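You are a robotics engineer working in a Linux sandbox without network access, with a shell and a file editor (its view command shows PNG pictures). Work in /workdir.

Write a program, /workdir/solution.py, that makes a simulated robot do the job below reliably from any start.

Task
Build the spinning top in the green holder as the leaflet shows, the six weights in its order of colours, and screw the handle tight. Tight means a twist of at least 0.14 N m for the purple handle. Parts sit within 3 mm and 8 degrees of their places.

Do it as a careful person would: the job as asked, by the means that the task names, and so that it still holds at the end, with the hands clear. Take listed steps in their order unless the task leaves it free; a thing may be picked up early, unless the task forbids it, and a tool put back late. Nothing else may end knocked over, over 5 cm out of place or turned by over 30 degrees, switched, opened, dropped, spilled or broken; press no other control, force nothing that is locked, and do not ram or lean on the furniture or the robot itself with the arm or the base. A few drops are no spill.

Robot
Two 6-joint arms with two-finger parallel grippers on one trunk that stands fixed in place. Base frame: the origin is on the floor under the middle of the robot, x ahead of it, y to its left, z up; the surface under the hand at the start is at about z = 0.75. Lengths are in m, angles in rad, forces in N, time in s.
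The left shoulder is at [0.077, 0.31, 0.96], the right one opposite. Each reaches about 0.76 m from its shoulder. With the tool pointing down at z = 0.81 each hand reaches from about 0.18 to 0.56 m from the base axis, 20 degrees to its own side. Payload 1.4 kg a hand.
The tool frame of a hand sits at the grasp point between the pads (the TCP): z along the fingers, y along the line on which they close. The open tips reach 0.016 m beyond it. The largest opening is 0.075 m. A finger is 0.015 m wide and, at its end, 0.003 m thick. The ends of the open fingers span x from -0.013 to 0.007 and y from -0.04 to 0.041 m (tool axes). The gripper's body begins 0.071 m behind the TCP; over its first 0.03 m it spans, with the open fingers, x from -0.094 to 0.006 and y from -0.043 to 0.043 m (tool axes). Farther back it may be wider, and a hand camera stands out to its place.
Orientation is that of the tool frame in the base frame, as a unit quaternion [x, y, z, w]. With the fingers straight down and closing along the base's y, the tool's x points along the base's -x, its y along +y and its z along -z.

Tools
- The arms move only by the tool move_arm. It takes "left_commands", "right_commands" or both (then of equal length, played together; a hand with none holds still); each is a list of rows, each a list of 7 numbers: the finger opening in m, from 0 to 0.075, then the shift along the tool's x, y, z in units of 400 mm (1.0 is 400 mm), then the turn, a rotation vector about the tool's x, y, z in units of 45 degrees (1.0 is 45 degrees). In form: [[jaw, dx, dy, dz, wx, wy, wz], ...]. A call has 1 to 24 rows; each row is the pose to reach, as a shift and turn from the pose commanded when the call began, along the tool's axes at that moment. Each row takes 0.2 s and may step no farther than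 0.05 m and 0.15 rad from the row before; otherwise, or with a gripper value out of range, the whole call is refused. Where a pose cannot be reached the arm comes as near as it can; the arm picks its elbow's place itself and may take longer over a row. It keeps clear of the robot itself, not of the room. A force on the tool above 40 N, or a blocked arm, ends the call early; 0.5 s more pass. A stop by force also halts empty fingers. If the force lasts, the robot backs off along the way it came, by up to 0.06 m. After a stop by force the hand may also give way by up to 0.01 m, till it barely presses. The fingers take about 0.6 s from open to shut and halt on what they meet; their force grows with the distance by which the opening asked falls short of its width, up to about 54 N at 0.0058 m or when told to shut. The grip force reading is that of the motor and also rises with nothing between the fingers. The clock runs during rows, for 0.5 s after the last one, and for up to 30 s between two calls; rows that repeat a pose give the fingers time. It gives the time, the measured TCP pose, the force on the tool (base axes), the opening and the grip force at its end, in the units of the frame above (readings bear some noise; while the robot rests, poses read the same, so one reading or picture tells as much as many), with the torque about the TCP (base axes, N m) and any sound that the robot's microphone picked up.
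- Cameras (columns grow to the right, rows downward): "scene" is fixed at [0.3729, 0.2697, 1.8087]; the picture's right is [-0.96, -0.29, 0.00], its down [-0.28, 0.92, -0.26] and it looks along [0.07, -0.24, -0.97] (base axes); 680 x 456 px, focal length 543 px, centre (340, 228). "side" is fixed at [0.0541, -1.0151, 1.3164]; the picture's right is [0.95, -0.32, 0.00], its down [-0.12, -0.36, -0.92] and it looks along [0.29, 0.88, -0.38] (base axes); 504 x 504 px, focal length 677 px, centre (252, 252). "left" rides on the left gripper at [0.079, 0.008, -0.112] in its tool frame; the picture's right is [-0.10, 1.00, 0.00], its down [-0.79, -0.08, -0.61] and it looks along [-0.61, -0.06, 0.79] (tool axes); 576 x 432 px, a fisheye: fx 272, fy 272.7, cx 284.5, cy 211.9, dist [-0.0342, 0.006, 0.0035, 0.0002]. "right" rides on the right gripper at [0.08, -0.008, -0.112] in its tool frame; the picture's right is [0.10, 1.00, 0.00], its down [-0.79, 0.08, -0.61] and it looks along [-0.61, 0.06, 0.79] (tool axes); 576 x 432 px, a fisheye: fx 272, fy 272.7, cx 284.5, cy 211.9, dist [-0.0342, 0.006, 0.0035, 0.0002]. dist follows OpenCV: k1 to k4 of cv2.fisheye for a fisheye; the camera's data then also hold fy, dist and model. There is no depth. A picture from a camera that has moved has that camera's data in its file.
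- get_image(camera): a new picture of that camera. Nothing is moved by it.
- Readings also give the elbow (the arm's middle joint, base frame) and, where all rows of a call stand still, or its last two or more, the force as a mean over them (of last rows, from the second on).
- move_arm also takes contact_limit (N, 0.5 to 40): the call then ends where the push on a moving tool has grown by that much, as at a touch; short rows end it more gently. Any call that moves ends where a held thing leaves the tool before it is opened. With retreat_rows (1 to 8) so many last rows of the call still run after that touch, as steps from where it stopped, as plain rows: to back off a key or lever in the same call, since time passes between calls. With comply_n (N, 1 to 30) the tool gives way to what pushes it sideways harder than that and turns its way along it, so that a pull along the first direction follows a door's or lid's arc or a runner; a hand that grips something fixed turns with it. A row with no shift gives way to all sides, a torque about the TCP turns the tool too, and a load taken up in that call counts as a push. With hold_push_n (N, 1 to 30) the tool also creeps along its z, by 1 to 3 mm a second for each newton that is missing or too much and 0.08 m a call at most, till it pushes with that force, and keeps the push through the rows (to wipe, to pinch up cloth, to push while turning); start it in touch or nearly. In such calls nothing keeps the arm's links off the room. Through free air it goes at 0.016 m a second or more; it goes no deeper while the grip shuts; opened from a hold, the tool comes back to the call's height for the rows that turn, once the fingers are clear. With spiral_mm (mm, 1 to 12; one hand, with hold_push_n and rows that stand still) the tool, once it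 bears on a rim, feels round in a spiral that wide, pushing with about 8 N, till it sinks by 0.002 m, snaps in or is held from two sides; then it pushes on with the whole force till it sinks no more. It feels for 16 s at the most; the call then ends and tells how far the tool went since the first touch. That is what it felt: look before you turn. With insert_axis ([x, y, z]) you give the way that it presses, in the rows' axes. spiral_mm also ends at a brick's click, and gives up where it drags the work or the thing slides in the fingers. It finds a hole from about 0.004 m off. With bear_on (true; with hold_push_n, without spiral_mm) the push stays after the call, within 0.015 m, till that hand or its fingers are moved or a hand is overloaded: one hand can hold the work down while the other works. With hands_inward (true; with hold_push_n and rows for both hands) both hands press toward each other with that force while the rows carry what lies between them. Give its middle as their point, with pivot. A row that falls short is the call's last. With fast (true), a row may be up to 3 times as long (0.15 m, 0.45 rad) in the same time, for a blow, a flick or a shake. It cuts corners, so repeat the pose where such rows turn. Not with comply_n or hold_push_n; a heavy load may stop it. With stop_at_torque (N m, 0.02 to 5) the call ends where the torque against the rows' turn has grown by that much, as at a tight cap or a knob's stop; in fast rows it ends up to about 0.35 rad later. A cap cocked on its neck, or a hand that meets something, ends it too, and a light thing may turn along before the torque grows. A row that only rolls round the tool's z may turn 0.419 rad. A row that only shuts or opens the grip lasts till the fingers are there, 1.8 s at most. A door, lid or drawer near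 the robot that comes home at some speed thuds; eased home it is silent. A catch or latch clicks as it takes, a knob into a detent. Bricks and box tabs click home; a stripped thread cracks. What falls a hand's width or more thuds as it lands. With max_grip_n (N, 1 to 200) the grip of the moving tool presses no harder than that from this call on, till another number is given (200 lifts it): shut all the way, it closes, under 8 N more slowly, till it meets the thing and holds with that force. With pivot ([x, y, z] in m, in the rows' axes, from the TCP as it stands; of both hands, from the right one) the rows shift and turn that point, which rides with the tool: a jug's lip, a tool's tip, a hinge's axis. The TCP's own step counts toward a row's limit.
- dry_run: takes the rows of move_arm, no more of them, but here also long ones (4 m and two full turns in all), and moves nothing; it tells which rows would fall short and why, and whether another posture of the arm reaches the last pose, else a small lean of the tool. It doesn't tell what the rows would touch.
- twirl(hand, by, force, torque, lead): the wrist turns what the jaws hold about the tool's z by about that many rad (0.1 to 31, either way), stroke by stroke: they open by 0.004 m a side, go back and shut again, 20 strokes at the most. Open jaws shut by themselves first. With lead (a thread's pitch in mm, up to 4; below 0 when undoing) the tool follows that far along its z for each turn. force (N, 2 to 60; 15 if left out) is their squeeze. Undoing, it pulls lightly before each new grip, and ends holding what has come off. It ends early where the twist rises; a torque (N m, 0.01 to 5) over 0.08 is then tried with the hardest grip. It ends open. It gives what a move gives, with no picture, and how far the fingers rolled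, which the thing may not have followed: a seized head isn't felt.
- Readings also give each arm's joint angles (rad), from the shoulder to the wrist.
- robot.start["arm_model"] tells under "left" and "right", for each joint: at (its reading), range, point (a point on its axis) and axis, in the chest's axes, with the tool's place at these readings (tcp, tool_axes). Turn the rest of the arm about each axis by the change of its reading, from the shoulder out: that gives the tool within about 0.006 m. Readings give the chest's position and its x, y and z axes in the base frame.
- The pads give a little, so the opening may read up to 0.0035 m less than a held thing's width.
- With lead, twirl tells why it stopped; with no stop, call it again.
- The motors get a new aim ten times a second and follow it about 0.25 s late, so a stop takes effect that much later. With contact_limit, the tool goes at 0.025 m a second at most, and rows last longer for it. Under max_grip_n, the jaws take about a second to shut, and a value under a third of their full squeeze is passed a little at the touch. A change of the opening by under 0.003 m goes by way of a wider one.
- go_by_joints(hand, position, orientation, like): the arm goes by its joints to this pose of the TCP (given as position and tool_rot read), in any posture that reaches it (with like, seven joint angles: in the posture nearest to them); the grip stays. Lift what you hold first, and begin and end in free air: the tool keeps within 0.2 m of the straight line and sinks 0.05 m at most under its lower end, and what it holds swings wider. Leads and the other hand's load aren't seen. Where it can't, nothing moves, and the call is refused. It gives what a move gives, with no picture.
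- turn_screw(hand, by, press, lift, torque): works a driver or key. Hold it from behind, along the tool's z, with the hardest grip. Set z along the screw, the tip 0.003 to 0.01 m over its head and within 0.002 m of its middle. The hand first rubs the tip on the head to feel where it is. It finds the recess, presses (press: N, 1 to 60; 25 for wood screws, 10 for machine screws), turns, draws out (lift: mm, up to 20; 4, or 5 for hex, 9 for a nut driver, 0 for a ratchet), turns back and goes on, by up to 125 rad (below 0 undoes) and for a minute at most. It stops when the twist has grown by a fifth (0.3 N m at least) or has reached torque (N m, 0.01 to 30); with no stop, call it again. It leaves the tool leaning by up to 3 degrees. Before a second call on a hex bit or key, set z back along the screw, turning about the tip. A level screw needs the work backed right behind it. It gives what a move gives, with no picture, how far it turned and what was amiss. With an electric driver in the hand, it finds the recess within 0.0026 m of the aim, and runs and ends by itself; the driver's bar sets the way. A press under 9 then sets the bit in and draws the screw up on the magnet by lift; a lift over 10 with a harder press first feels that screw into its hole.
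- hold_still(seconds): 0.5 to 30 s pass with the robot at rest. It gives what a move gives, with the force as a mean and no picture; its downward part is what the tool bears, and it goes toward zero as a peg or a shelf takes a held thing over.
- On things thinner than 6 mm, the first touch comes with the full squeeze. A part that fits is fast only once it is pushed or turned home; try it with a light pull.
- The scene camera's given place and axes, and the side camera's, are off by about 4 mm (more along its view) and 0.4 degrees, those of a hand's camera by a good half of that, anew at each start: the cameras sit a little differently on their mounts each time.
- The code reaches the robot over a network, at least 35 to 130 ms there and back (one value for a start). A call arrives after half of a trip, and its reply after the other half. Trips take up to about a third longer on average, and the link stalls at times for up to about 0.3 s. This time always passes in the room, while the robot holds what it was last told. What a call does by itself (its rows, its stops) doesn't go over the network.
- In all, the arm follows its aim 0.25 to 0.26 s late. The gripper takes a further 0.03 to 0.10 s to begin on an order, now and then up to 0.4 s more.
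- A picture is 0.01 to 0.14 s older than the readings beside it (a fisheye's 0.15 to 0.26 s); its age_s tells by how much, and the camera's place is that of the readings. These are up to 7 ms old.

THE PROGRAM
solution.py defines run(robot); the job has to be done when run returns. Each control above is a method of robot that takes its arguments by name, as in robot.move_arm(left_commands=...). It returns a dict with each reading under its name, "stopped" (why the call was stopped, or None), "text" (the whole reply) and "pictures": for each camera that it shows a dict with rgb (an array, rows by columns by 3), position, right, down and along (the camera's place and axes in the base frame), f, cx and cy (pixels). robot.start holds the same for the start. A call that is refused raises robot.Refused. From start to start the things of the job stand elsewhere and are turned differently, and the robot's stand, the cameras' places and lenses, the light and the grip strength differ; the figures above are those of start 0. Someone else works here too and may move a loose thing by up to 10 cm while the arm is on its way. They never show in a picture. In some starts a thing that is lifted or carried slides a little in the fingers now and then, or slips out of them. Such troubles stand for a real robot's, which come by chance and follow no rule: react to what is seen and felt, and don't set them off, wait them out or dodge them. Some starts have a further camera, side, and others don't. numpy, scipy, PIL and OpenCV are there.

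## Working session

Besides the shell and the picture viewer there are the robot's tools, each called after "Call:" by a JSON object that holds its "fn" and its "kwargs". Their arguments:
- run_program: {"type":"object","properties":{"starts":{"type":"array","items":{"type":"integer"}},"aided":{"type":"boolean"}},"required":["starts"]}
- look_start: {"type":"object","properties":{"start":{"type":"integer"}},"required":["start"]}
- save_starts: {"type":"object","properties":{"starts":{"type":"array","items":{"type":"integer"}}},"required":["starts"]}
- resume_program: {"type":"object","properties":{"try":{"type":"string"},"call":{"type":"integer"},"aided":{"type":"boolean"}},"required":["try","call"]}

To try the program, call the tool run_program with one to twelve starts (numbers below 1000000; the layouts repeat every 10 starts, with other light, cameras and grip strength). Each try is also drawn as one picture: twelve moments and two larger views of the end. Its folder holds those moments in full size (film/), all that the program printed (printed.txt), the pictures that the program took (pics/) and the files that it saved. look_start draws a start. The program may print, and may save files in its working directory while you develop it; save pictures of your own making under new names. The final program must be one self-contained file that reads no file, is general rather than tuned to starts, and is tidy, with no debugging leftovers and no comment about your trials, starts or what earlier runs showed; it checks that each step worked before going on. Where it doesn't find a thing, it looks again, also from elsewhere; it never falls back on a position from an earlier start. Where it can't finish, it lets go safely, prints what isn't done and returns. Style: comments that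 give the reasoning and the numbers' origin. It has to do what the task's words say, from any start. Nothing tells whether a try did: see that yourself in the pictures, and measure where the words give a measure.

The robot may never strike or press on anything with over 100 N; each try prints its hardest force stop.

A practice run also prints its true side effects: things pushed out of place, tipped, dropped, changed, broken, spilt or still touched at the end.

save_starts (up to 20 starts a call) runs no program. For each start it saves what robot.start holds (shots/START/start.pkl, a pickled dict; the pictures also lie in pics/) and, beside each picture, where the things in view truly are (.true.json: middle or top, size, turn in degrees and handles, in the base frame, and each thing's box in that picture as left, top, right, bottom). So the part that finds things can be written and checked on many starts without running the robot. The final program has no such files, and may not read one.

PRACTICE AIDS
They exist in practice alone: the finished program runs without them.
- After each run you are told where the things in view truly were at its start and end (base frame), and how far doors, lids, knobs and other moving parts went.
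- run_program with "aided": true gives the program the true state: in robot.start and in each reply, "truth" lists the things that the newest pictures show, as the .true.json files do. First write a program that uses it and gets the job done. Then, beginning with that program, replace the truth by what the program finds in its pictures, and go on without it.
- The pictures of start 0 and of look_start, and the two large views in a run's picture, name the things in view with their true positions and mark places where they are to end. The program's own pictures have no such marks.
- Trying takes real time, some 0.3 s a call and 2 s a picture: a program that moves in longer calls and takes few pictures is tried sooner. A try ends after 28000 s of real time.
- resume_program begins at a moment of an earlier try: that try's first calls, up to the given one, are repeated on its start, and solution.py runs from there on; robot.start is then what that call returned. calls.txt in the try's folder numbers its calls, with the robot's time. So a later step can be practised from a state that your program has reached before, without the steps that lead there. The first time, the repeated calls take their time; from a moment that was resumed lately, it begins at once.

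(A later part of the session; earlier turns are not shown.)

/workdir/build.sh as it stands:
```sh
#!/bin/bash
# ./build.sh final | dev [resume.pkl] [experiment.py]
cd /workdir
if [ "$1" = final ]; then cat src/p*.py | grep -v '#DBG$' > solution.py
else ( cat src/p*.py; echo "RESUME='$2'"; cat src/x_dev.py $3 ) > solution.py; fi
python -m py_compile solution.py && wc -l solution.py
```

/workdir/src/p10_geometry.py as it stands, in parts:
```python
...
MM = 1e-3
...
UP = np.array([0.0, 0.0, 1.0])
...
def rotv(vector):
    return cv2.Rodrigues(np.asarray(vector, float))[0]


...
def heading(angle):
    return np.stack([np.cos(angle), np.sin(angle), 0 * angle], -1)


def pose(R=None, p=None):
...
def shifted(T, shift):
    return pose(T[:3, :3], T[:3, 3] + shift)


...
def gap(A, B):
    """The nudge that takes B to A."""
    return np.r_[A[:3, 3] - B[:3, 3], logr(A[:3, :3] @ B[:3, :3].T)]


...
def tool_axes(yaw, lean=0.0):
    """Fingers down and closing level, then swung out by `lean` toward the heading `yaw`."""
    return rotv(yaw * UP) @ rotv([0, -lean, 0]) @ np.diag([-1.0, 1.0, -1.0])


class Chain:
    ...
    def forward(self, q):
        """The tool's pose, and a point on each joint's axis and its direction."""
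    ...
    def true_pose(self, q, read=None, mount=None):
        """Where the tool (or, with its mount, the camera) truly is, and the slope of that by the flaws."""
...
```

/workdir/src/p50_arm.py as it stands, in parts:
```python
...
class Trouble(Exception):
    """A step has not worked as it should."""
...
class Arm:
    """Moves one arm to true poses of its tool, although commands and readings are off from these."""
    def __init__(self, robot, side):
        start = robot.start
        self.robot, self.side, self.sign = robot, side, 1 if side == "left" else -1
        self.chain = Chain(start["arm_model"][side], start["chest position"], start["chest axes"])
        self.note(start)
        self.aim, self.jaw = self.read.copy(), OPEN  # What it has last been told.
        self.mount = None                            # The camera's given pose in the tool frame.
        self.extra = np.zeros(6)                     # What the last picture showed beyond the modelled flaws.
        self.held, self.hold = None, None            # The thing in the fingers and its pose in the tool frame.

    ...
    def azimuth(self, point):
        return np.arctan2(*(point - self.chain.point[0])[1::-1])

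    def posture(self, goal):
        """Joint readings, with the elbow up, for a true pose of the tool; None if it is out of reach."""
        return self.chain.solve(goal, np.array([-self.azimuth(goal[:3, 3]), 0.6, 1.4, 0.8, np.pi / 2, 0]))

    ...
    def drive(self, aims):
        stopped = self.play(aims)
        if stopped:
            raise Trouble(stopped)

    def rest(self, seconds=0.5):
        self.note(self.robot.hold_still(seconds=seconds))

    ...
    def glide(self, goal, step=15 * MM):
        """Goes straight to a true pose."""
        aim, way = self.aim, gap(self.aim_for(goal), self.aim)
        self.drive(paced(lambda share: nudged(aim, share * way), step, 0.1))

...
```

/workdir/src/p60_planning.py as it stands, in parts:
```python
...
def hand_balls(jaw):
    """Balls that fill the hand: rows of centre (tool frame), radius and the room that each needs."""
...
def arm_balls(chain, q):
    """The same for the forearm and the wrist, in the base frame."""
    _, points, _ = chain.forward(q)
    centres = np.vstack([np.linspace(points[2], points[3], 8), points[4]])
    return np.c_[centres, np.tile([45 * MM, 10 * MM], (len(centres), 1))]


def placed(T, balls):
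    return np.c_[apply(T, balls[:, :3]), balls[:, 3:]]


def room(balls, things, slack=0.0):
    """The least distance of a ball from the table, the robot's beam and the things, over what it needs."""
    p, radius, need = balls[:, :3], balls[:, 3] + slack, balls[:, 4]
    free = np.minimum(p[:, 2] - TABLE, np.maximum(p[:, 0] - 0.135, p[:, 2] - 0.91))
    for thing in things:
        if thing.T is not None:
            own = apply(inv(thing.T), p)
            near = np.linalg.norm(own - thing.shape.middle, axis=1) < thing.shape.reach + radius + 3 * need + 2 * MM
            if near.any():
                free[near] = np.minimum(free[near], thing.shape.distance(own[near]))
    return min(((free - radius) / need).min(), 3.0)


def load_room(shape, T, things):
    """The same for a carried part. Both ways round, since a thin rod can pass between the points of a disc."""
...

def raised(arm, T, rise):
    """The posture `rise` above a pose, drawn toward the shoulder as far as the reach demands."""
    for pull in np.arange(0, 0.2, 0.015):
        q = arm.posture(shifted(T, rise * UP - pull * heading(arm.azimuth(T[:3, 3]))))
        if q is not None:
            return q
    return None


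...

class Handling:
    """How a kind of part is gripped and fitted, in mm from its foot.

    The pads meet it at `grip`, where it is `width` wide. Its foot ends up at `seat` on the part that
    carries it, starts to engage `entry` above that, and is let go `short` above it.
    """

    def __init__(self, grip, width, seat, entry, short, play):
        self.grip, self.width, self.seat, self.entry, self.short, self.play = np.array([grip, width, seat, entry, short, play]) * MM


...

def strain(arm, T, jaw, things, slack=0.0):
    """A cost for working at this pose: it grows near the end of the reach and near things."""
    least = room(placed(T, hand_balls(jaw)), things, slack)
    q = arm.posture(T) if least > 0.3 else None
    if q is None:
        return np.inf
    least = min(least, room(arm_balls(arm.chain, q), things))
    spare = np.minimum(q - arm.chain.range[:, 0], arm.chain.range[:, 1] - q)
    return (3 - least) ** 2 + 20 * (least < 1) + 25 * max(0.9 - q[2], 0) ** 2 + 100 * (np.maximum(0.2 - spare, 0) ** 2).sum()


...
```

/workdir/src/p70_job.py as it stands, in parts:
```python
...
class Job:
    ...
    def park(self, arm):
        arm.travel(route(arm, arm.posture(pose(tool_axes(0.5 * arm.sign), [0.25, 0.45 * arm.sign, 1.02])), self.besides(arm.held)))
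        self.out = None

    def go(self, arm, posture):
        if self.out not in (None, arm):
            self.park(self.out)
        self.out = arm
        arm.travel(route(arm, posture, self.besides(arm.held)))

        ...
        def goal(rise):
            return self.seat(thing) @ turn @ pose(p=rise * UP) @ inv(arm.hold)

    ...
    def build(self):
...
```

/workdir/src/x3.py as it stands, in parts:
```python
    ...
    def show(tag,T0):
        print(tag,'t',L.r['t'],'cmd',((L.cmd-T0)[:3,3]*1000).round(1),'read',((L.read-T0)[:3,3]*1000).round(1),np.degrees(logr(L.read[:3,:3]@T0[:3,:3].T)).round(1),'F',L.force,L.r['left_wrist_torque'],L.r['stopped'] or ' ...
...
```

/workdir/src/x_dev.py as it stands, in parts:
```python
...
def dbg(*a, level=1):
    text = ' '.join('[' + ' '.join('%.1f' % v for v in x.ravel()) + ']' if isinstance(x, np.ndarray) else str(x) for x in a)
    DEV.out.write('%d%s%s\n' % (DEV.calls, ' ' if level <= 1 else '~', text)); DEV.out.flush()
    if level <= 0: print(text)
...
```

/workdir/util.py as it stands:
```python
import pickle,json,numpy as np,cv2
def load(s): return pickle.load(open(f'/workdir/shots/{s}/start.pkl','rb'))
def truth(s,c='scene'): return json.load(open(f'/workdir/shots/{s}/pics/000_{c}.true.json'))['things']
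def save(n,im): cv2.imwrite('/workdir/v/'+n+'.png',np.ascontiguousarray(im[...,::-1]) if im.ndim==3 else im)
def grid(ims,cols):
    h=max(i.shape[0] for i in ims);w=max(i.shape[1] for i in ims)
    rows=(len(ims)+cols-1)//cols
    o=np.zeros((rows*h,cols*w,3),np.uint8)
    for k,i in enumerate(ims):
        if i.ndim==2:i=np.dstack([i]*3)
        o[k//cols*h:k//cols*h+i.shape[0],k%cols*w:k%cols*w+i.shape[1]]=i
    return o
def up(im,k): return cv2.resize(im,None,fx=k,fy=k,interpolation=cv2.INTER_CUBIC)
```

```bash
cd /workdir && python - <<'E'
p='/workdir/src/p70_job.py';s=open(p).read()
s=s.replace("arm.posture(pose(tool_axes(0.5 * arm.sign), [0.25, 0.45 * arm.sign, 1.02]))","np.array([-0.6 * arm.sign, 0.0, 1.75, 1.2, np.pi / 2, 0])")
open(p,'w').write(s)
from dev import *
from types import SimpleNamespace as NS
a=Arm(NS(start=load(0)),'left');print(a.chain.forward(np.array([-0.6, 0.0, 1.75, 1.2, np.pi / 2, 0]))[0])
E
./build.sh dev; cat runs/007_start7/full.txt | head -20
```

```text
[[-0.8103 -0.5645  0.1571  0.2863]
 [-0.5542  0.8254  0.1075  0.4548]
 [-0.1903  0.     -0.9817  0.995 ]
 [ 0.      0.      0.      1.    ]]
1349 solution.py
0~   route None 3.0 of 2.7
1~   route None 3.0 of 2.7
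4~   look left 0 [0.0 -0.0 0.0] [0.0 0.0 -0.0]
4~   route None 3.0 of 2.7
7~   look left 22 [0.2 0.3 -0.1] [0.0 -0.0 0.1]
7~   route None 3.0 of 2.7
10~   look left 22 [-0.1 -0.2 0.0] [-0.0 0.0 -0.0]
10~   route None 3.0 of 2.7
13~   look left 8 [0.3 0.7 0.0] [-0.0 0.0 0.2]
13~   route None 3.0 of 2.7
16~   look left 18 [0.4 0.7 -0.4] [0.1 0.0 0.1]
16~   route None 3.0 of 2.7
19~   look left 24 [-0.1 -0.1 -0.2] [0.0 0.0 -0.0]
19 ^^^^^^^^^^^^^^^^^^^^^^^^^^^^^^^^^^^^^^^^^^^^^^^^^^^^^^^^^^^^^^^^^^^^^^^^
  File "solution.py", line 1166, in go
    self.park(self.out)
    ~~~~~~~~~^^^^^^^^^^
  File "solution.py", line 1161, in park
    arm.travel(route(arm, arm.posture(pose(tool_axes(0.5 * arm.sign), [0.25, 0.45 * arm.sign, 1.02])), self.besides(arm.held)))
               ~~~~~^^^^^^^^^^^^^^^^^^^^^^^^^^^^^^^^^^^^^^^^^^^^^^^^^^^^^^^^^^^^^^^^^^^^^^^^^^^^^^^^^^^^^^^^^^^^^^^^^^^^^^^^^^
```

Call:
{"fn": "run_program", "kwargs": {"starts": [7], "aided": true}}

```text
start 7: the program ran to its end; ended at 87 s after 50 calls; force stops 0; side effects: top body is still touched; picture: runs/008_start7/film.png
truly, at the start (base frame, m): orange cone middle [0.336, 0.206, 0.777], turned 6.0 degrees; white ring middle [0.446, 0.249, 0.758], turned 4.0 degrees; green rotor middle [0.62, 0.109, 0.766], turned -59.0 degrees; red weight middle [0.4, -0.108, 0.761], turned 3.0 degrees; yellow weight middle [0.466, -0.08, 0.761], turned -84.0 degrees; blue weight middle [0.437, -0.194, 0.761], turned -161.0 degrees; red weight middle [0.42, -0.242, 0.761], turned 84.0 degrees; yellow weight middle [0.354, 0.065, 0.761], turned -145.0 degrees; blue weight middle [0.351, -0.145, 0.761], turned 10.0 degrees; clear cover middle [0.58, -0.045, 0.758], turned -11.0 degrees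; purple handle middle [0.505, 0.163, 0.778], turned -127.0 degrees; glue bottle middle [0.57, -0.5, 0.804], turned -80.0 degrees; cone holder middle [0.555, -0.61, 0.776], turned -90.0 degrees; brown cone middle [0.597, -0.359, 0.772], turned 174.0 degrees
truly, at the end (base frame, m): orange cone middle [0.338, 0.204, 0.798], turned 6.0 degrees; white ring middle [0.446, 0.249, 0.758], turned 4.0 degrees; green rotor middle [0.62, 0.109, 0.766], turned -59.0 degrees; red weight middle [0.4, -0.108, 0.761], turned 3.0 degrees; yellow weight middle [0.466, -0.08, 0.761], turned -84.0 degrees; blue weight middle [0.437, -0.194, 0.761], turned -161.0 degrees; red weight middle [0.42, -0.242, 0.761], turned 84.0 degrees; yellow weight middle [0.354, 0.065, 0.761], turned -145.0 degrees; blue weight middle [0.351, -0.145, 0.761], turned 10.0 degrees; clear cover middle [0.58, -0.045, 0.758], turned -11.0 degrees; purple handle middle [0.505, 0.163, 0.778], turned -127.0 degrees; brown cone middle [0.6, -0.211, 0.772], turned -10.0 degrees; brown cone middle [0.597, -0.359, 0.772], turned 174.0 degrees
Traceback (most recent call last):
  File "solution.py", line 1344, in run
    experiment(job) if 'experiment' in globals() else job.build()
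                                                      ~~~~~~~~~^^
  File "solution.py", line 1279, in build
    self.fit_in(arm)
    ~~~~~~~~~~~^^^^^
  File "solution.py", line 1246, in fit_in
    self.go(arm, raised(arm, goal(how.entry), 20 * MM))
    ~~~~~~~^^^^^^^^^^^^^^^^^^^^^^^^^^^^^^^^^^^^^^^^^^^^
  File "solution.py", line 1168, in go
    arm.travel(route(arm, posture, self.besides(arm.held)))
               ~~~~~^^^^^^^^^^^^^^^^^^^^^^^^^^^^^^^^^^^^^^
  File "solution.py", line 1034, in route
    raise Trouble("no free way for the arm")
sol.Trouble: no free way for the arm

calls 50 t 87.2 cpu 16
```

```bash
cd /workdir && sed -n '14,60p' runs/008_start7/full.txt | grep -v "route None 3.0" | cut -c1-160
```

```text
23~   look right 12 [-0.0 0.0 -0.0] [-0.0 0.0 0.0]
26~   look right 17 [0.0 -0.3 -0.1] [-0.0 0.0 -0.0]
29~   look right 10 [-0.2 0.2 -0.1] [-0.0 0.0 0.1]
32~   look right 13 [0.2 -0.5 -0.1] [-0.0 0.0 -0.0]
35~   look right 29 [0.3 -0.7 -0.3] [-0.0 0.1 -0.1]
38~   look right 7 [-0.1 0.2 -0.1] [0.0 0.0 0.1]
40 found green holder 0.68 at(450 50 776)t0.0
40 found green rotor 0.52 err(1.7 0.5 0.5)z766 t0.0/0
40 found orange cone 0.68 err(0.1 0.5 -0.2)z777 t71.5/71
40 found purple handle 0.72 err(0.5 0.4 0.0)z778 t0.0/0
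40 found blue weight 0.83 err(0.8 -0.8 -0.2)z761 t0.0/0
40 found yellow weight 0.83 err(1.0 -0.7 -0.2)z761 t0.0/0
40 found red weight 0.81 err(0.6 -0.3 -0.2)z761 t0.0/0
40 found blue weight 0.80 err(0.8 -1.0 -0.2)z761 t0.0/0
40 found yellow weight 0.83 err(-0.3 0.1 -0.2)z761 t0.0/0
40 found red weight 0.80 err(1.0 -0.6 -0.2)z761 t0.0/0
40 found white ring 0.59 err(-0.2 0.7 -0.4)z758 t0.0/0
40 found clear cover 0.63 err(1.2 0.3 0.0)z758 t0.0/0
40 CHECKPOINT orange cone t=60 cpu=15
40  plan orange cone left cost 1.8 lean 35 twist -55
43~   look left 27 [-0.1 0.0 -0.1] [0.0 -0.0 0.1]
43   hover 0.67 err(-0.0 0.3 -0.2)z777 t71.5/71
46~   look left 22 [-0.2 -0.2 -0.0] [-0.0 -0.0 0.0]
46   at grip 0.66 err(-0.3 0.3 -0.2)z777 t71.5/71
46~   settle [1.3 0.0 0.4] [-0.4 0.1 0.2]
47~   settle [-0.2 -0.3 0.1] [-0.3 0.1 0.1]
48   shut 0.0069 49.5 [-0.5 -2.1 0.6]
50~   look left 27 [-0.2 -0.3 -0.8] [0.0 0.0 -0.1]
50   in hand 0.38 0.64 [0.1 1.6 -0.0 -0.1 0.0 0.5] err(-0.5 -0.1 -1.2)z798 t71.2/71 27
50    route 0.18 -2.4 of 2.7
50 Traceback (most recent call last):
  File "solution.py", line 1344, in run
    experiment(job) if 'experiment' in globals() else job.build()
                                                      ~~~~~~~~~^^
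  File "solution.py", line 1279, in build
    self.fit_in(arm)
    ~~~~~~~~~~~^^^^^
  File "solution.py", line 1246, in fit_in
```

```bash
cd /workdir && cat > ed.py <<'E'
def sub(f,a,b,n=1):
    import glob
    p=glob.glob('/workdir/src/'+f+'*')[0];s=open(p).read()
    assert s.count(a)>=1,('missing',a[:60]); assert n==0 or s.count(a)==n,('count',s.count(a),a[:60])
    open(p,'w').write(s.replace(a,b))
def span(f,a,b,new):
    import glob
    p=glob.glob('/workdir/src/'+f+'*')[0];s=open(p).read()
    i=s.index(a);j=s.index(b,i) if b else len(s)
    open(p,'w').write(s[:i]+new+s[j:])
E
python - <<'E'
from ed import *
span('p60','def raised','class Handling','''def raised(arm, T, rise, pull=0.0):
    """The posture `rise` above a pose, drawn toward the shoulder by `pull`, or more if the reach demands."""
    for pull in np.arange(pull, 0.2, 0.015):
        q = arm.posture(shifted(T, rise * UP - pull * heading(arm.azimuth(T[:3, 3]))))
        if q is not None:
            return q
    return None


def route(arm, goal, things):
    """Postures that lead to the posture `goal` over or round the things, with the least detour."""
    hand = hand_balls(round(max(arm.jaw, arm.width), 3))

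    def room_at(q):
        T = arm.chain.true_pose(q)[0]
        least = room(np.vstack([placed(T, hand), arm_balls(arm.chain, q)]), things, 6 * MM)
        return least if arm.held is None else min(least, load_room(arm.held.shape, T @ arm.hold, things))

    def room_along(postures, enough):
        on_way = np.vstack([np.linspace(a, b, 2 + int(np.abs((b - a) * [1, 1, 1, 0.5, 0.4, 0.3]).max() / 0.025))
                            for a, b in zip([arm.q] + postures, postures)])
        least = 3.0
        for q in np.random.default_rng(0).permutation(on_way):
            least = min(least, room_at(q))
            if least < enough:
                break
        return least

    def above(q, rise, pull=0.0):
        return raised(arm, arm.chain.true_pose(q)[0], rise, pull) if rise else q

    if goal is None:
        raise Trouble("a pose is out of reach")
    rises = (0, 0.03, 0.07, 0.12, 0.18)
    starts, ends = ({rise: above(q, rise) for rise in rises} for q in (arm.q, goal))
    wanted = min(room_at(arm.q), room_at(goal)) - 0.4
    best, most = None, -np.inf
    for first, last, *arch in sorted(((a, b, *arch) for a in rises for b in rises
                                      for arch in ((0, 0), (0.04, 0), (0.1, 0), (0.04, 0.12))), key=sum):
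        if starts[first] is None or ends[last] is None:
            continue
        middle = above((starts[first] + ends[last]) / 2, *arch)
        way = [q for q, rise in ((starts[first], first), (middle, arch[0]), (ends[last], last)) if rise and q is not None]
        least = room_along(way + [goal], most + 0.1)
        if least >= most + 0.1:
            best, most = way + [goal], least
        if most >= wanted - 0.1:
            break
    dbg("   route", first, last, arch, "%.1f of %.1f" % (most, wanted), level=2 if most >= wanted - 0.1 else 1)  #DBG
    if most < min(wanted, 0.5) - 0.2:
        raise Trouble("no free way for the arm")
    return best


''')
span('p60','def room(','    free = np.minimum','''def room(balls, things, least_need=0.0):
    """The least distance of a ball from the table, the robot's beam and the things, over what it needs."""
    p, radius, need = balls[:, :3], balls[:, 3], np.maximum(balls[:, 4], least_need)
''')
sub('p60','def strain(arm, T, jaw, things, slack=0.0)','def strain(arm, T, jaw, things, least_need=0.0)')
sub('p60','hand_balls(jaw)), things, slack)','hand_balls(jaw)), things, least_need)')
E
cat > show.sh <<'E'
#!/bin/bash
# show.sh run start [from-call] [to-call] [all]
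f=$(ls -d /workdir/runs/$(printf %03d $1)_*$2* | head -1)/full.txt
awk -v a=${3:-0} -v b=${4:-99999} -v all=${5:-0} '{n=$1+0} (n>=a && n<=b || n==0 && $1!~/^0/) && (all || $1!~/~/)' $f | cut -c1-${W:-170}
E
chmod +x show.sh; ./build.sh dev /workdir/runs/008_start7/cp40.pkl
```

```text
1358 solution.py
```

Call:
{"fn": "resume_program", "kwargs": {"try": "008_start7", "call": 40, "aided": true}}

```text
start 7: the program ran to its end; ended at 228 s after 159 calls; force stops 0; side effects: none; picture: runs/009_start7/film.png
truly, at the start (base frame, m): orange cone middle [0.336, 0.206, 0.777], turned 6.0 degrees; white ring middle [0.446, 0.249, 0.758], turned 4.0 degrees; green rotor middle [0.62, 0.109, 0.766], turned -59.0 degrees; red weight middle [0.4, -0.108, 0.761], turned 3.0 degrees; yellow weight middle [0.466, -0.08, 0.761], turned -84.0 degrees; blue weight middle [0.437, -0.194, 0.761], turned -161.0 degrees; red weight middle [0.42, -0.242, 0.761], turned 84.0 degrees; yellow weight middle [0.354, 0.065, 0.761], turned -145.0 degrees; blue weight middle [0.351, -0.145, 0.761], turned 10.0 degrees; clear cover middle [0.58, -0.045, 0.758], turned -11.0 degrees; purple handle middle [0.505, 0.163, 0.778], turned -127.0 degrees; glue bottle middle [0.57, -0.5, 0.804], turned -80.0 degrees; cone holder middle [0.555, -0.61, 0.776], turned -90.0 degrees; brown cone middle [0.597, -0.359, 0.772], turned 174.0 degrees
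truly, at the end (base frame, m): orange cone middle [0.45, 0.05, 0.834], turned 30.0 degrees; white ring middle [0.45, 0.05, 0.847], turned -30.0 degrees; green rotor middle [0.45, 0.05, 0.865], turned -88.0 degrees; red weight middle [0.4, -0.108, 0.761], turned 3.0 degrees; yellow weight middle [0.466, -0.08, 0.761], turned -84.0 degrees; blue weight middle [0.437, -0.194, 0.761], turned -161.0 degrees; red weight middle [0.42, -0.242, 0.761], turned 84.0 degrees; yellow weight middle [0.354, 0.065, 0.761], turned -145.0 degrees; blue weight middle [0.351, -0.145, 0.761], turned 10.0 degrees; clear cover middle [0.58, -0.045, 0.758], turned -11.0 degrees; purple handle middle [0.505, 0.163, 0.778], turned -127.0 degrees; brown cone middle [0.6, -0.211, 0.772], turned -10.0 degrees; brown cone middle [0.597, -0.359, 0.772], turned 174.0 degrees; brown cone middle [0.7, -0.211, 0.772], turned -2.0 degrees; small black tray middle [0.7, -0.285, 0.775], turned -90.0 degrees; brown cone middle [0.7, -0.359, 0.772], turned -178.0 degrees
Traceback (most recent call last):
  File "solution.py", line 1353, in run
    experiment(job) if 'experiment' in globals() else job.build()
                                                      ~~~~~~~~~^^
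  File "solution.py", line 1288, in build
    self.fit_in(arm)
    ~~~~~~~~~~~^^^^^
  File "solution.py", line 1250, in fit_in
    turn = inv(self.seat(thing)) @ best_seat(arm, thing, inv(arm.hold), self.seat(thing), others)[0]
           ~~~~~~~~~~~~~~~~~~~~~~^~~~~~~~~~~~~~~~~~~~~~~~~~~~~~~~~~~~~~~~~~~~~~~~~~~~~~~~~~~~~~~~~~~
ValueError: matmul: Input operand 1 does not have enough dimensions (has 0, gufunc core with signature (n?,k),(k,m?)->(n?,m?) requires 1)

calls 199 t 227.4 cpu 9
```

```bash
cd /workdir && ./show.sh 9 start7 50 | grep -v '^ '; grep settle runs/009_start7/full.txt | cut -c1-40 | sed 's/settle//; s/\] \[.*/]/' | tr -s ' ' | tr '\n' ' '; echo; grep look runs/009_start7/full.txt | sed 's/look//; s/\] \[.*/]/' | tr -s ' '| tr '\n' ' '; ls runs/009_start7/pics | grep png | head -12
```

```text
51   in hand 0.45 0.66 [-0.7 1.3 -0.1 0.4 -0.2 1.0] err(-1.7 0.3 -1.6)z798 t70.8/71 26
54   in hand 0.66 0.67 [0.4 0.2 -1.3 -0.2 0.2 -0.3] err(0.6 -0.5 0.3)z901 t1.9/2 10
54   top [-0.5 -0.5 0.0 0.0 -0.0 -0.3] at(450 50 776)t0.0
56   in hand 0.67 0.67 [0.1 0.0 -0.2 -0.0 0.1 -0.0] err(0.5 -0.2 0.6)z885 t0.2/0 9
56   top [0.1 0.3 0.0 -0.0 0.0 0.5] at(450 50 776)t0.0
59   down to 43.0 [0.1 0.3 1.5 -0.2 -0.2 -0.3] [-0.6 -0.6 1.3]
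61   down to 1.0 [0.2 -0.5 0.8 -0.0 0.1 0.0] [0.9 -0.1 0.0]
62   in hand 0.64 0.64 [0.6 0.1 -0.7 -0.1 0.3 -0.1] err(-0.2 0.7 0.4)z834 t0.4/0 15
66 PLACED orange cone 0.66 [0.8 1.2 2.4 0.4 -0.2 0.4] err(0.4 0.7 0.1)z834 t0.5/0 [450.8 51.2 756.4]
66 CHECKPOINT white ring t=93 cpu=2
66  plan white ring left cost 0.1 lean 24 twist 11
69   hover 0.57 err(-0.7 0.8 -0.4)z758 t0.0/0
72   at grip 0.52 err(-0.6 0.8 -0.4)z758 t0.0/0
77   shut 0.0566 49.8 [-1.5 -0.5 -0.4]
79   in hand 0.25 0.38 [-1.0 0.1 0.1 0.4 -2.0 -0.1] err(-0.4 1.6 -0.7)z782 t1.7/0 22
82   in hand 0.40 0.44 [-0.2 -0.1 0.2 0.4 -1.1 -0.3] err(0.3 0.2 -1.3)z942 t1.1/2 21
82   top [-0.1 0.1 -0.6 -0.0 -0.1 0.3] err(0.1 0.9 -0.5)z834 t0.5/0
86   in hand 0.41 0.44 [0.1 -0.1 -0.0 -1.0 -0.1 -0.9] err(0.6 0.8 -0.7)z922 t1.1/3 22
86   top [0.2 -0.4 -0.3 -0.2 0.0 0.6] err(0.4 0.8 -0.7)z834 t0.4/0
89   down to 64.0 [0.5 -0.2 2.1 -0.3 -0.0 -0.2] [-0.3 0.2 0.5]
91   down to 5.5 [-1.0 -0.2 -0.9 0.2 -0.1 0.2] [0.9 0.1 1.3]
92   in hand 0.45 0.46 [0.1 0.2 -0.0 -0.7 0.1 -0.7] err(0.3 0.6 -1.1)z856 t1.0/3 25
96 PLACED white ring 0.66 [0.0 0.2 -2.3 -0.5 -0.4 -0.9] err(0.3 1.0 0.3)z847 t0.8/0 [450.4 51.0 839.7]
96 CHECKPOINT green rotor t=130 cpu=3
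96  plan green rotor left cost 0.9 lean 30 twist 0
99   hover 0.58 err(1.9 1.0 0.5)z766 t0.0/0
102   at grip 0.53 err(1.9 1.2 0.5)z766 t0.0/0
108   shut 0.0223 50.4 [-0.6 0.3 -0.1]
110   in hand 0.43 0.46 [0.0 0.5 -0.7 -0.3 -0.5 -0.1] err(0.6 1.7 0.3)z789 t0.2/0 16
113   in hand 0.42 0.44 [0.1 0.1 -0.4 0.2 0.2 0.1] err(1.0 0.8 0.4)z949 t0.7/1 16
113   top [-0.3 0.2 -0.3 -0.1 0.4 -0.8] err(0.5 1.3 -0.0)z847 t0.5/0
119   in hand 0.42 0.42 [0.1 0.0 -0.6 0.0 0.4 0.1] err(0.7 1.7 0.8)z931 t0.5/0 17
119   top [-0.0 0.4 -0.1 0.2 0.2 0.0] err(0.8 1.3 -0.1)z847 t0.2/0
128   down to 51.5 [0.0 0.8 -0.1 0.1 0.2 -0.1] [1.9 -1.7 -0.9]
130   down to 1.0 [0.7 -0.6 2.2 -0.1 -0.2 -0.3] [-0.2 -0.7 0.1]
131   in hand 0.46 0.48 [-0.1 0.0 -0.3 -0.1 0.3 -0.2] err(0.6 0.5 1.6)z873 t0.7/0 21
135 PLACED green rotor 0.39 [0.0 0.6 -2.2 1.6 -0.2 1.1] err(0.9 1.0 3.3)z865 t1.9/0 [450.9 51.6 851.8]
135 CHECKPOINT blue weight t=175 cpu=6
135  plan blue weight left cost 0.0 lean 24 twist 0
136   ! move_arm ['left hand out of reach, approached as far as the arm can: row 6 (row 6: the arm would meet the other arm; short by 0.012 m and 0.0 rad)']
138   hover 0.72 err(1.8 0.0 -0.2)z761 t0.0/0
139   ! move_arm ['left hand out of reach, approached as far as the arm can: row 1 (row 1: the arm would meet the other arm; short by 0.007 m and 0.0 rad)']
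140   ! move_arm ['left hand out of reach, approached as far as the arm can: row 1 (row 1: the arm would meet the other arm; short by 0.004 m and 0.0 rad)']
141   at grip 0.76 err(1.7 -0.1 -0.2)z761 t0.0/0
142   ! move_arm ['left hand out of reach, approached as far as the arm can: row 1 (row 1: the arm would meet the other arm; short by 0.01 m and 0.0 rad)']
143   ! move_arm ['left hand out of reach, approached as far as the arm can: row 1 (row 1: the arm would meet the other arm; short by 0.01 m and 0.0 rad)']
144   ! move_arm ['left hand out of reach, approached as far as the arm can: row 1 (row 1: the arm would meet the other arm; short by 0.01 m and 0.0 rad)']
145   ! move_arm ['left hand out of reach, approached as far as the arm can: row 1 (row 1: the arm would meet the other arm; short by 0.01 m and 0.0 rad)']
146   ! move_arm ['left hand out of reach, approached as far as the arm can: row 1 (row 1: the arm would meet the other arm; short by 0.01 m and 0.0 rad)']
147   ! move_arm ['left hand out of reach, approached as far as the arm can: row 1 (row 1: the arm would meet the other arm; short by 0.01 m and 0.0 rad)']
148   ! move_arm ['left hand out of reach, approached as far as the arm can: row 1 (row 1: the arm would meet the other arm; short by 0.01 m and 0.0 rad)']
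149   shut 0.0 35.6 [-0.4 1.1 0.2]
150   ! move_arm ['left hand out of reach, approached as far as the arm can: row 1 (row 1: the arm would meet the other arm; short by 0.003 m and 0.0 rad)']
151   in hand 0.69 0.73 [0.3 0.0 0.5 -0.2 0.2 -0.1] err(1.7 -0.4 -0.5)z761 t0.3/0 19
152   ! move_arm ['left hand out of reach, approached as far as the arm can: row 1 (row 1: the arm would meet the other arm; short by 0.008 m and 0.035 rad)']
154   in hand 0.67 0.72 [-0.2 -0.9 0.2 0.2 -0.0 -0.2] err(1.7 -0.3 -0.3)z761 t0.3/0 19
154   top [-1.1 -0.6 -0.0 -0.3 0.3 1.1] err(0.5 1.0 3.3)z865 t1.7/0
155   ! move_arm ['left hand out of reach, approached as far as the arm can: row 1 (row 1: the arm would meet the other arm; short by 0.005 m and 0.017 rad)']
156   ! move_arm ['left hand out of reach, approached as far as the arm can: row 1 (row 1: the arm would meet the other arm; short by 0.009 m and 0.035 rad)']
157   ! move_arm ['left hand out of reach, approached as far as the arm can: row 1 (row 1: the arm would meet the other arm; short by 0.009 m and 0.035 rad)']
158   ! move_arm ['left hand out of reach, approached as far as the arm can: row 1 (row 1: the arm would meet the other arm; short by 0.009 m and 0.035 rad)']
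159   ! move_arm ['left hand out of reach, approached as far as the arm can: row 1 (row 1: the arm would meet the other arm; short by 0.01 m and 0.035 rad)']
160   ! move_arm ['left hand out of reach, approached as far as the arm can: row 1 (row 1: the arm would meet the other arm; short by 0.01 m and 0.035 rad)']
161   ! move_arm ['left hand out of reach, approached as far as the arm can: row 1 (row 1: the arm would meet the other arm; short by 0.009 m and 0.035 rad)']
162   ! move_arm ['left hand out of reach, approached as far as the arm can: row 1 (row 1: the arm would meet the other arm; short by 0.009 m and 0.035 rad)']
163   in hand 0.66 0.73 [0.4 -0.4 0.3 0.0 0.1 0.0] err(1.7 -0.2 -0.3)z761 t0.4/0 19
163   top [-0.6 -0.5 0.1 -0.3 0.2 0.1] err(0.2 1.2 3.4)z865 t1.4/0
164   ! move_arm ['left hand out of reach, approached as far as the arm can: row 1 (row 1: the arm would meet the other arm; short by 0.01 m and 0.035 rad)']
165   ! move_arm ['left hand out of reach, approached as far as the arm can: row 1 (row 1: the arm would meet the other arm; short by 0.01 m and 0.035 rad)']
166   ! move_arm ['left hand out of reach, approached as far as the arm can: row 1 (row 1: the arm would meet the other arm; short by 0.01 m and 0.035 rad)']
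167   ! move_arm ['left hand out of reach, approached as far as the arm can: row 1 (row 1: the arm would meet the other arm; short by 0.009 m and 0.035 rad)']
168   ! move_arm ['left hand out of reach, approached as far as the arm can: row 1 (row 1: the arm would meet the other arm; short by 0.009 m and 0.035 rad)']
169   ! move_arm ['left hand out of reach, approached as far as the arm can: row 1 (row 1: the arm would meet the other arm; short by 0.009 m and 0.035 rad)']
170   ! move_arm ['left hand out of reach, approached as far as the arm can: row 1 (row 1: the arm would meet the other arm; short by 0.009 m and 0.035 rad)']
171   ! move_arm ['left hand out of reach, approached as far as the arm can: row 2 (row 2: the arm would meet the other arm; short by 0.008 m and 0.035 rad)']
172   ! move_arm ['left hand out of reach, approached as far as the arm can: row 1 (row 1: the arm would meet the other arm; short by 0.007 m and 0.035 rad)']
173   down to 3.0 [-74.7 -186.4 -115.1 -1.4 0.4 -48.9] [0.4 -0.3 -1.0]
174   ! move_arm ['left hand out of reach, approached as far as the arm can: row 2 (row 2: the arm would meet the other arm; short by 0.008 m and 0.035 rad)']
175   ! move_arm ['left hand out of reach, approached as far as the arm can: row 1 (row 1: the arm would meet the other arm; short by 0.007 m and 0.035 rad)']
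176   down to 1.0 [-74.7 -186.4 -113.0 -1.4 0.4 -48.9] [0.7 0.1 -0.7]
177   in hand 0.66 0.73 [0.5 -0.4 0.3 0.0 0.1 0.1] err(1.7 -0.3 -0.4)z761 t0.5/0 23
180   ! move_arm ['left hand out of reach, approached as far as the arm can: row 1 (row 1: the arm would meet the other arm; short by 0.005 m and 0.0 rad)']
181 PLACED blue weight 0.00 [-0.8 -1.6 -0.8 -2.8 0.2 0.0] err(134.3 176.6 109.2)z761 t1.6/0 [485.1 31.4 859.4]
181 CHECKPOINT yellow weight t=212 cpu=8
181  plan yellow weight right cost 0.3 lean 24 twist 0
182   ! move_arm ['left hand out of reach, approached as far as the arm can: row 1 (row 1: the arm would meet the other arm; short by 0.008 m and 0.0 rad)']
184   ! move_arm ['right hand out of reach, approached as far as the arm can: row 1 (row 1: the arm would meet the other arm; short by 0.013 m and 0.017 rad)']
186   hover 0.67 err(1.5 -0.6 -0.2)z761 t0.0/0
187   ! move_arm ['right hand out of reach, approached as far as the arm can: row 1 (row 1: the arm would meet the other arm; short by 0.008 m and 0.017 rad)']
188   ! move_arm ['right hand out of reach, approached as far as the arm can: row 1 (row 1: the arm would meet the other arm; short by 0.005 m and 0.0 rad)']
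189   at grip 0.73 err(1.6 -0.6 -0.2)z761 t0.0/0
190   ! move_arm ['right hand out of reach, approached as far as the arm can: row 1 (row 1: the arm would meet the other arm; short by 0.009 m and 0.017 rad)']
191   ! move_arm ['right hand out of reach, approached as far as the arm can: row 1 (row 1: the arm would meet the other arm; short by 0.01 m and 0.017 rad)']
192   ! move_arm ['right hand out of reach, approached as far as the arm can: row 1 (row 1: the arm would meet the other arm; short by 0.01 m and 0.017 rad)']
193   ! move_arm ['right hand out of reach, approached as far as the arm can: row 1 (row 1: the arm would meet the other arm; short by 0.01 m and 0.017 rad)']
194   ! move_arm ['right hand out of reach, approached as far as the arm can: row 1 (row 1: the arm would meet the other arm; short by 0.009 m and 0.017 rad)']
195   ! move_arm ['right hand out of reach, approached as far as the arm can: row 1 (row 1: the arm would meet the other arm; short by 0.01 m and 0.017 rad)']
196   ! move_arm ['right hand out of reach, approached as far as the arm can: row 1 (row 1: the arm would meet the other arm; short by 0.011 m and 0.017 rad)']
197   shut 0.0 38.9 [0.2 0.1 -1.0]
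198   ! move_arm ['right hand out of reach, approached as far as the arm can: row 2 (row 2: the arm would meet the other arm; short by 0.007 m and 0.0 rad)']
199   in hand 0.28 0.72 [3.9 -0.8 2.6 -0.0 0.8 0.3] err(2.0 0.7 0.1)z761 t0.7/0 15
199 Traceback (most recent call last):
ValueError: matmul: Input operand 1 does not have enough dimensions (has 0, gufunc core with signature (n?,k),(k,m?)->(n?,m?) requires 1)

199 calls 199 t 227.4 cpu 9
46~ [1.8 -0.1 0.4] 47~ [-1.6 0.1 0.6] 48~ [-0.1 -0.3 0.6] 55~ [-0.8 0.3 -2.1] 56~ [-0.8 0.3 -2.9] 57~ [0.0 -0.2 1.5] 72~ [-0.8 -0.4 0.2] 73~ [-0.0 1.2 0.0] 74~ [0.6 0.4 0.7] 75~ [0.6 0.4 0.7] 76~ [0.3 -0.1 0.4] 83~ [-0.8 0.3 -2.3] 84~ [0.7 0.4 1.2] 85~ [0.0 -0.5 1.1] 86~ [0.4 0.0 0.3] 87~ [0.1 0.3 0.5] 102~ [-0.5 0.9 -2.5] 103~ [1.2 -0.4 2.9] 104~ [-1.4 1.0 -1.5] 105~ [0.4 -0.3 1.4] 106~ [-0.4 0.3 -1.6] 107~ [0.2 0.0 0.6] 114~ [-0.4 0.4 -0.1] 115~ [0.4 -0.7 0.5] 116~ [0.3 -0.7 0.4] 117~ [-0.7 1.0 -1.6] 118~ [-0.2 -0.1 -0.4] 119~ [1.6 0.7 -1.8] 120~ [0.5 -0.2 0.9] 121~ [0.5 -0.2 0.9] 122~ [-1.0 0.6 -0.9] 123~ [0.3 -0.5 0.6] 124~ [0.3 -0.5 0.6] 125~ [-0.4 0.4 -0.7] 141~ [-43.2 -54.9 -109.1] 142~ [-43.5 -55.4 -108.9] 143~ [-43.5 -55.4 -108.9] 144~ [-43.5 -55.4 -108.9] 145~ [-43.5 -55.4 -108.9] 146~ [-43.5 -55.4 -108.9] 147~ [-43.5 -55.4 -108.9] 155~ [75.0 185.0 123.3] 156~ [75.0 185.0 123.3] 157~ [74.9 185.0 123.2] 158~ [74.9 185.0 123.2] 159~ [74.9 185.0 123.1] 160~ [74.9 185.0 123.1] 161~ [74.9 185.0 123.1] 163~ [75.2 186.3 122.9] 164~ [74.9 186.2 123.3] 165~ [74.9 186.2 123.3] 166~ [74.9 186.2 123.2] 167~ [74.9 186.2 123.2] 168~ [74.9 186.2 123.2] 169~ [74.9 186.2 123.2] 189~ [174.3 72.4 -211.5] 190~ [173.8 72.7 -211.6] 191~ [173.8 72.7 -211.6] 192~ [173.8 72.7 -211.6] 193~ [173.8 72.7 -211.6] 194~ [173.8 72.7 -211.6] 195~ [173.8 72.7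 -211.6] 
43~ left 31 [-0.1 0.0 -0.0] 46~ left 21 [-0.3 -0.5 -0.1] 51~ left 26 [-0.5 -0.3 -1.2] 54~ left 10 [-0.5 -0.1 -0.4] 56~ left 9 [-0.1 -0.2 -0.2] 62~ left 15 [0.2 0.9 0.1] 64~ left 16 [0.4 0.8 0.1] 66~ left 10 [0.4 0.6 -0.1] 69~ left 24 [0.1 -0.5 -0.0] 72~ left 20 [0.2 -0.7 0.1] 79~ left 22 [0.0 -0.3 -0.4] 82~ left 21 [-0.1 -0.2 -0.2] 86~ left 22 [-0.1 -0.3 -0.2] 92~ left 25 [0.6 0.7 0.1] 94~ left 30 [0.2 -0.1 -0.1] 96~ left 22 [0.1 0.4 0.1] 99~ left 17 [0.3 0.2 -0.3] 102~ left 13 [-0.1 -0.7 0.3] 110~ left 16 [-0.6 -0.8 -0.6] 113~ left 16 [0.7 0.9 -0.3] 119~ left 17 [-0.1 -0.2 -0.0] 131~ left 21 [-0.0 -0.3 0.3] 133~ left 23 [-0.2 -0.2 -0.1] 135~ left 16 [0.2 -0.1 -0.3] 138~ left 13 [-0.6 -0.9 0.1] 141~ left 20 [-0.6 -0.6 0.1] 151~ left 19 [-0.3 -0.4 -0.0] 154~ left 19 [-1.0 -1.0 -0.1] 163~ left 19 [-0.9 -0.7 0.0] 177~ left 23 [-0.7 -0.7 0.0] 179~ left 22 [-0.3 -0.4 -0.0] 181~ left 23 [-0.4 -0.4 0.1] 186~ right 11 [-0.2 -0.1 -0.1] 189~ right 13 [-0.1 -0.1 -0.1] 199~ right 15 [-0.1 -0.4 -0.1] 050_scene.png
054_left.png
057_left.png
063_left.png
067_left.png
069_left.png
076_left.png
079_left.png
081_left.png
085_left.png
088_left.png
097_left.png
```

View /workdir/runs/009_start7/film.png

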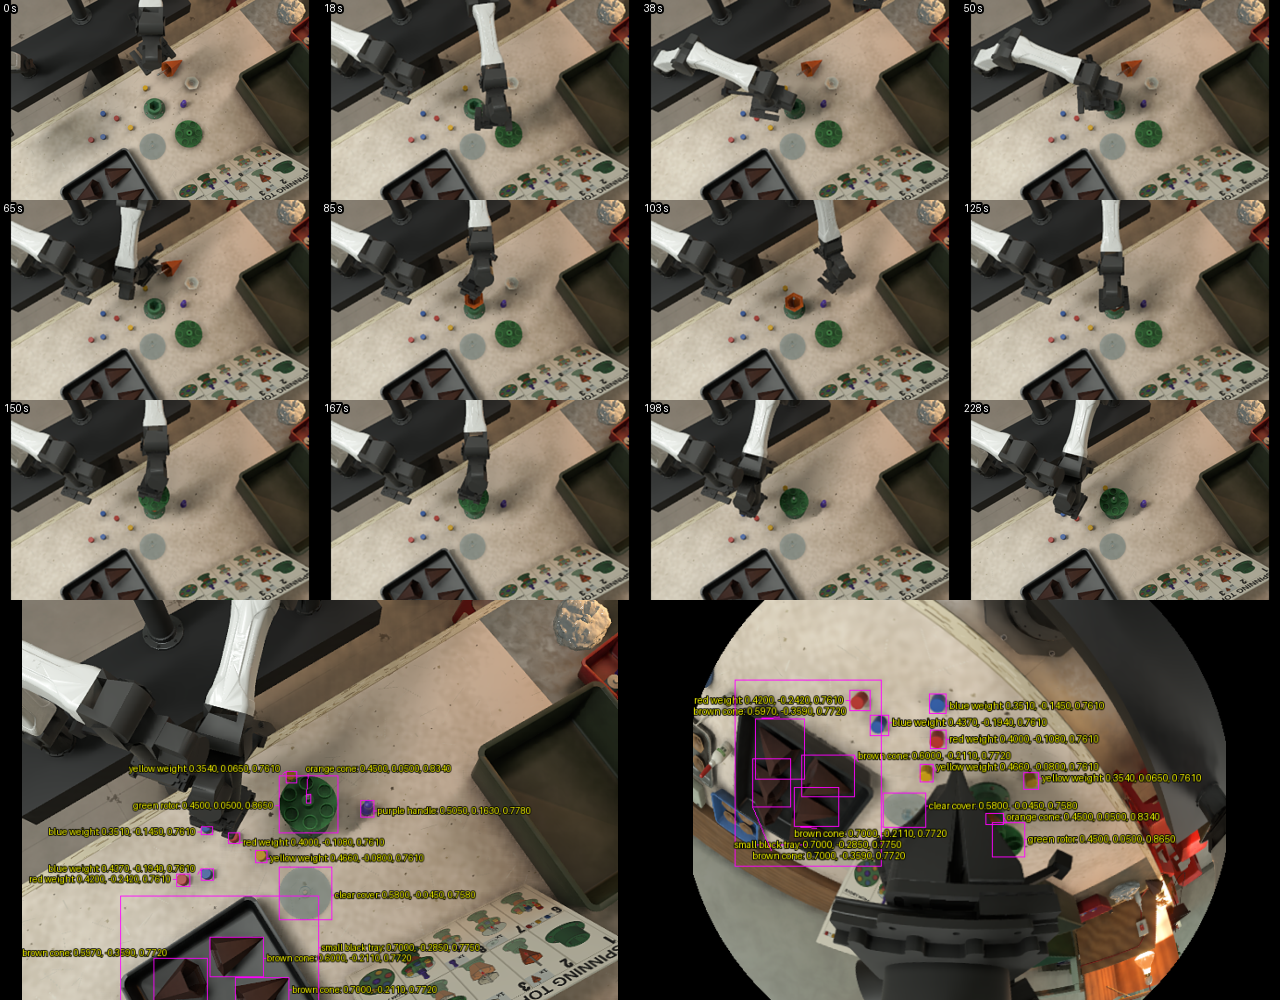

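```bash
cd /workdir && sed -n '1,8p;36,42p' runs/008_start7/calls.txt | tr '\n' ';'; wc -l runs/008_start7/calls.txt; ls runs/008_start7/pics | grep png | tr '\n' ' '; grep -E "^(arr|hold|step)" runs/006_start0/printed.txt | sed 's/F \[.*//' | tr -s ' ' | cut -c1-70
```

```text
1 3.0 s move_arm;2 5.1 s move_arm;3 6.2 s hold_still;4 6.3 s get_image;5 8.4 s move_arm;6 9.6 s hold_still;7 9.7 s get_image;8 12.5 s move_arm;36 56.0 s move_arm;37 57.1 s hold_still;38 57.2 s get_image;39 60.1 s move_arm;40 60.2 s get_image;41 78.6 s move_arm;42 79.8 s hold_still;50 runs/008_start7/calls.txt
000_left.png 000_right.png 000_scene.png 000_side.png 005_left.png 008_left.png 012_left.png 016_left.png 019_left.png 023_left.png 028_right.png 032_right.png 036_right.png 039_right.png 043_right.png 047_right.png 049_scene.png 053_left.png 056_left.png 061_left.png arr t 6.5 cmd [ 0. -0. 0.] read [-0.1 -1.5 -1.3] [-0.3 0.1 0.1] 
hold t 7.6 cmd [ 0. -0. 0.] read [-0.4 -1.9 -1. ] [-0.3 0.1 0.1] 
hold t 9.7 cmd [ 0. -0. 0.] read [-0.5 -1.9 -1.1] [-0.3 0.1 0.1] 
step t 10.4 cmd [0.5 0. 0. ] read [-0.5 -1.9 -1.1] [-0.3 0.1 0.1] 
step t 11.2 cmd [1. 0. 0.] read [ 0.7 -1.4 -0.5] [-0.3 0.1 0.2] 
step t 12.0 cmd [1.5 0. 0. ] read [ 0.7 -1.4 -0.3] [-0.3 -0. 0.1] 
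step t 12.7 cmd [2. 0. 0.] read [ 1.2 -0.9 -0.3] [-0.3 0.1 0.1] 
step t 13.5 cmd [3. 0. 0.] read [ 2.4 -0.4 0. ] [-0.2 -0. 0.1] 
step t 14.2 cmd [2. 0. 0.] read [ 1.9 0.4 -1.3] [-0.2 0.1 0.2] 
step t 15.0 cmd [1. 0. 0.] read [ 0. 0.8 -1.6] [-0.1 0.3 0.1] 
step t 15.8 cmd [0. 0. 0.] read [-0.5 0.4 -1.1] [-0.1 0.2 -0. ] 
step t 16.6 cmd [0. 0.5 0. ] read [-0.5 0.6 -1.1] [-0.1 0.2 -0. ] 
step t 17.3 cmd [0. 1. 0.] read [-0.5 0.6 -1.1] [-0.1 0.2 -0. ] 
step t 18.1 cmd [0. 1.5 0. ] read [ 0. 1.5 -0.5] [-0.1 0.2 0.1] 
step t 18.9 cmd [0. 2. 0.] read [ 0. 1.5 -0.5] [-0.1 0.2 0.1] 
step t 19.6 cmd [0. 3. 0.] read [ 0.2 3. -0.9] [-0.1 0.2 0.2] 
step t 20.4 cmd [0. 2. 0.] read [ 0.1 2.7 -0.9] [-0.1 0.2 0.1] 
step t 21.1 cmd [0. 1. 0.] read [ 0.2 1.3 -0.2] [-0.1 0. -0.1] 
step t 21.9 cmd [0. 0. 0.] read [ 0.2 1.3 -0.2] [-0.1 0. -0.1] 
step t 22.7 cmd [0. 0. 0.5] read [0. 0. 0.6] [-0.3 -0. -0.1] 
step t 23.4 cmd [0. 0. 1.] read [0. 0. 0.7] [-0.3 -0. -0.1] 
step t 24.2 cmd [0. 0. 1.5] read [-0.2 0.7 0.9] [-0.1 0. -0.1] 
step t 25.0 cmd [0. 0. 2.] read [-0.3 0.2 2. ] [-0.3 -0. -0.1] 
step t 25.8 cmd [0. 0. 3.] read [ 0. -0.1 3.1] [-0.3 -0. -0.1] 
step t 26.5 cmd [0. 0. 2.] read [0.5 0.3 2.6] [-0.3 -0. -0.1] 
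step t 27.3 cmd [0. 0. 1.] read [0.3 0.2 2.5] [-0.3 -0. -0.1] 
step t 28.0 cmd [0. 0. 0.] read [0.1 0.5 1.3] [-0.1 0. -0.1] 
```

```bash
cd /workdir && python - <<'E'
from ed import *
sub('p50',"np.array([-self.azimuth(goal[:3, 3]), 0.6,","np.array([-self.sign * self.azimuth(goal[:3, 3]), 0.6,")
sub('p70',"[-0.6 * arm.sign, 0.0","[-0.6, 0.0")
from util import *
print(load(0)['arm_model']['right']['axis'],load(0)['arm_model']['right']['range'])
E
cat > src/x4.py <<'E'
def experiment(job):
    L,R=job.arms;job.park(R);rng=np.random.default_rng(0)
    def err(T):return gap(L.tool,T)[:3]/MM
    for trial in range(12):
        p=np.array([0.45,0.05,0.93])+rng.uniform(-.04,.04,3)*[1,1,.3];T=pose(tool_axes(L.azimuth(p),0.5),p)
        A=rotv(-L.azimuth(p)*UP)
        job.go(L,L.posture(shifted(T,rng.uniform(-.05,.05,3)*[1,1,0])));job.go(L,raised(L,T,0.02));L.rest()
        o=[]
        mode=trial%4
        L.glide(T,8*MM);o.append(A@err(T))
        for k in range(5):
            m=-err(T)*MM
            if mode==0: L.drive([L.aim]*2) if k%2 else L.rest()
            if mode==1: L.drive([shifted(L.aim,m*0.5*s) for s in (.5,1)])
            if mode==2: L.drive([shifted(L.aim,m*0.7*s) for s in (.25,.5,.75,1)])
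            if mode==3: L.drive([shifted(L.aim,m*0.8+s*MM*(UP+0.5*A[1])) for s in (2,4,5,4,3,2,1,.4,0)])
            o.append(A@err(T))
        a=L.aim;L.drive([shifted(a,-s*MM*UP) for s in (.5,1,2,3)]);o.append(A@err(T))
        a=L.aim;L.drive([shifted(a,-s*MM*UP) for s in (.5,1,2,3)]);o.append(A@err(T))
        dbg(mode,*o)
E
./build.sh dev "" src/x4.py
```

```text
[[0.0, 0.0, 1.0], [-0.4653, 0.8851, 0.0], [0.0, 0.0, 0.0], [-0.4653, 0.8851, 0.0], [-0.4653, 0.8851, 0.0], [-0.8851, -0.4653, -0.0067], [0.004, 0.0068, -1.0]] [[-2.58309, 3.01942], [-1.53589, 2.05949], [0.0, 0.0], [0.03491, 3.05433], [-1.53589, 1.53589], [0.03491, 3.10669], [-2.05949, 2.05949]]
1378 solution.py
```

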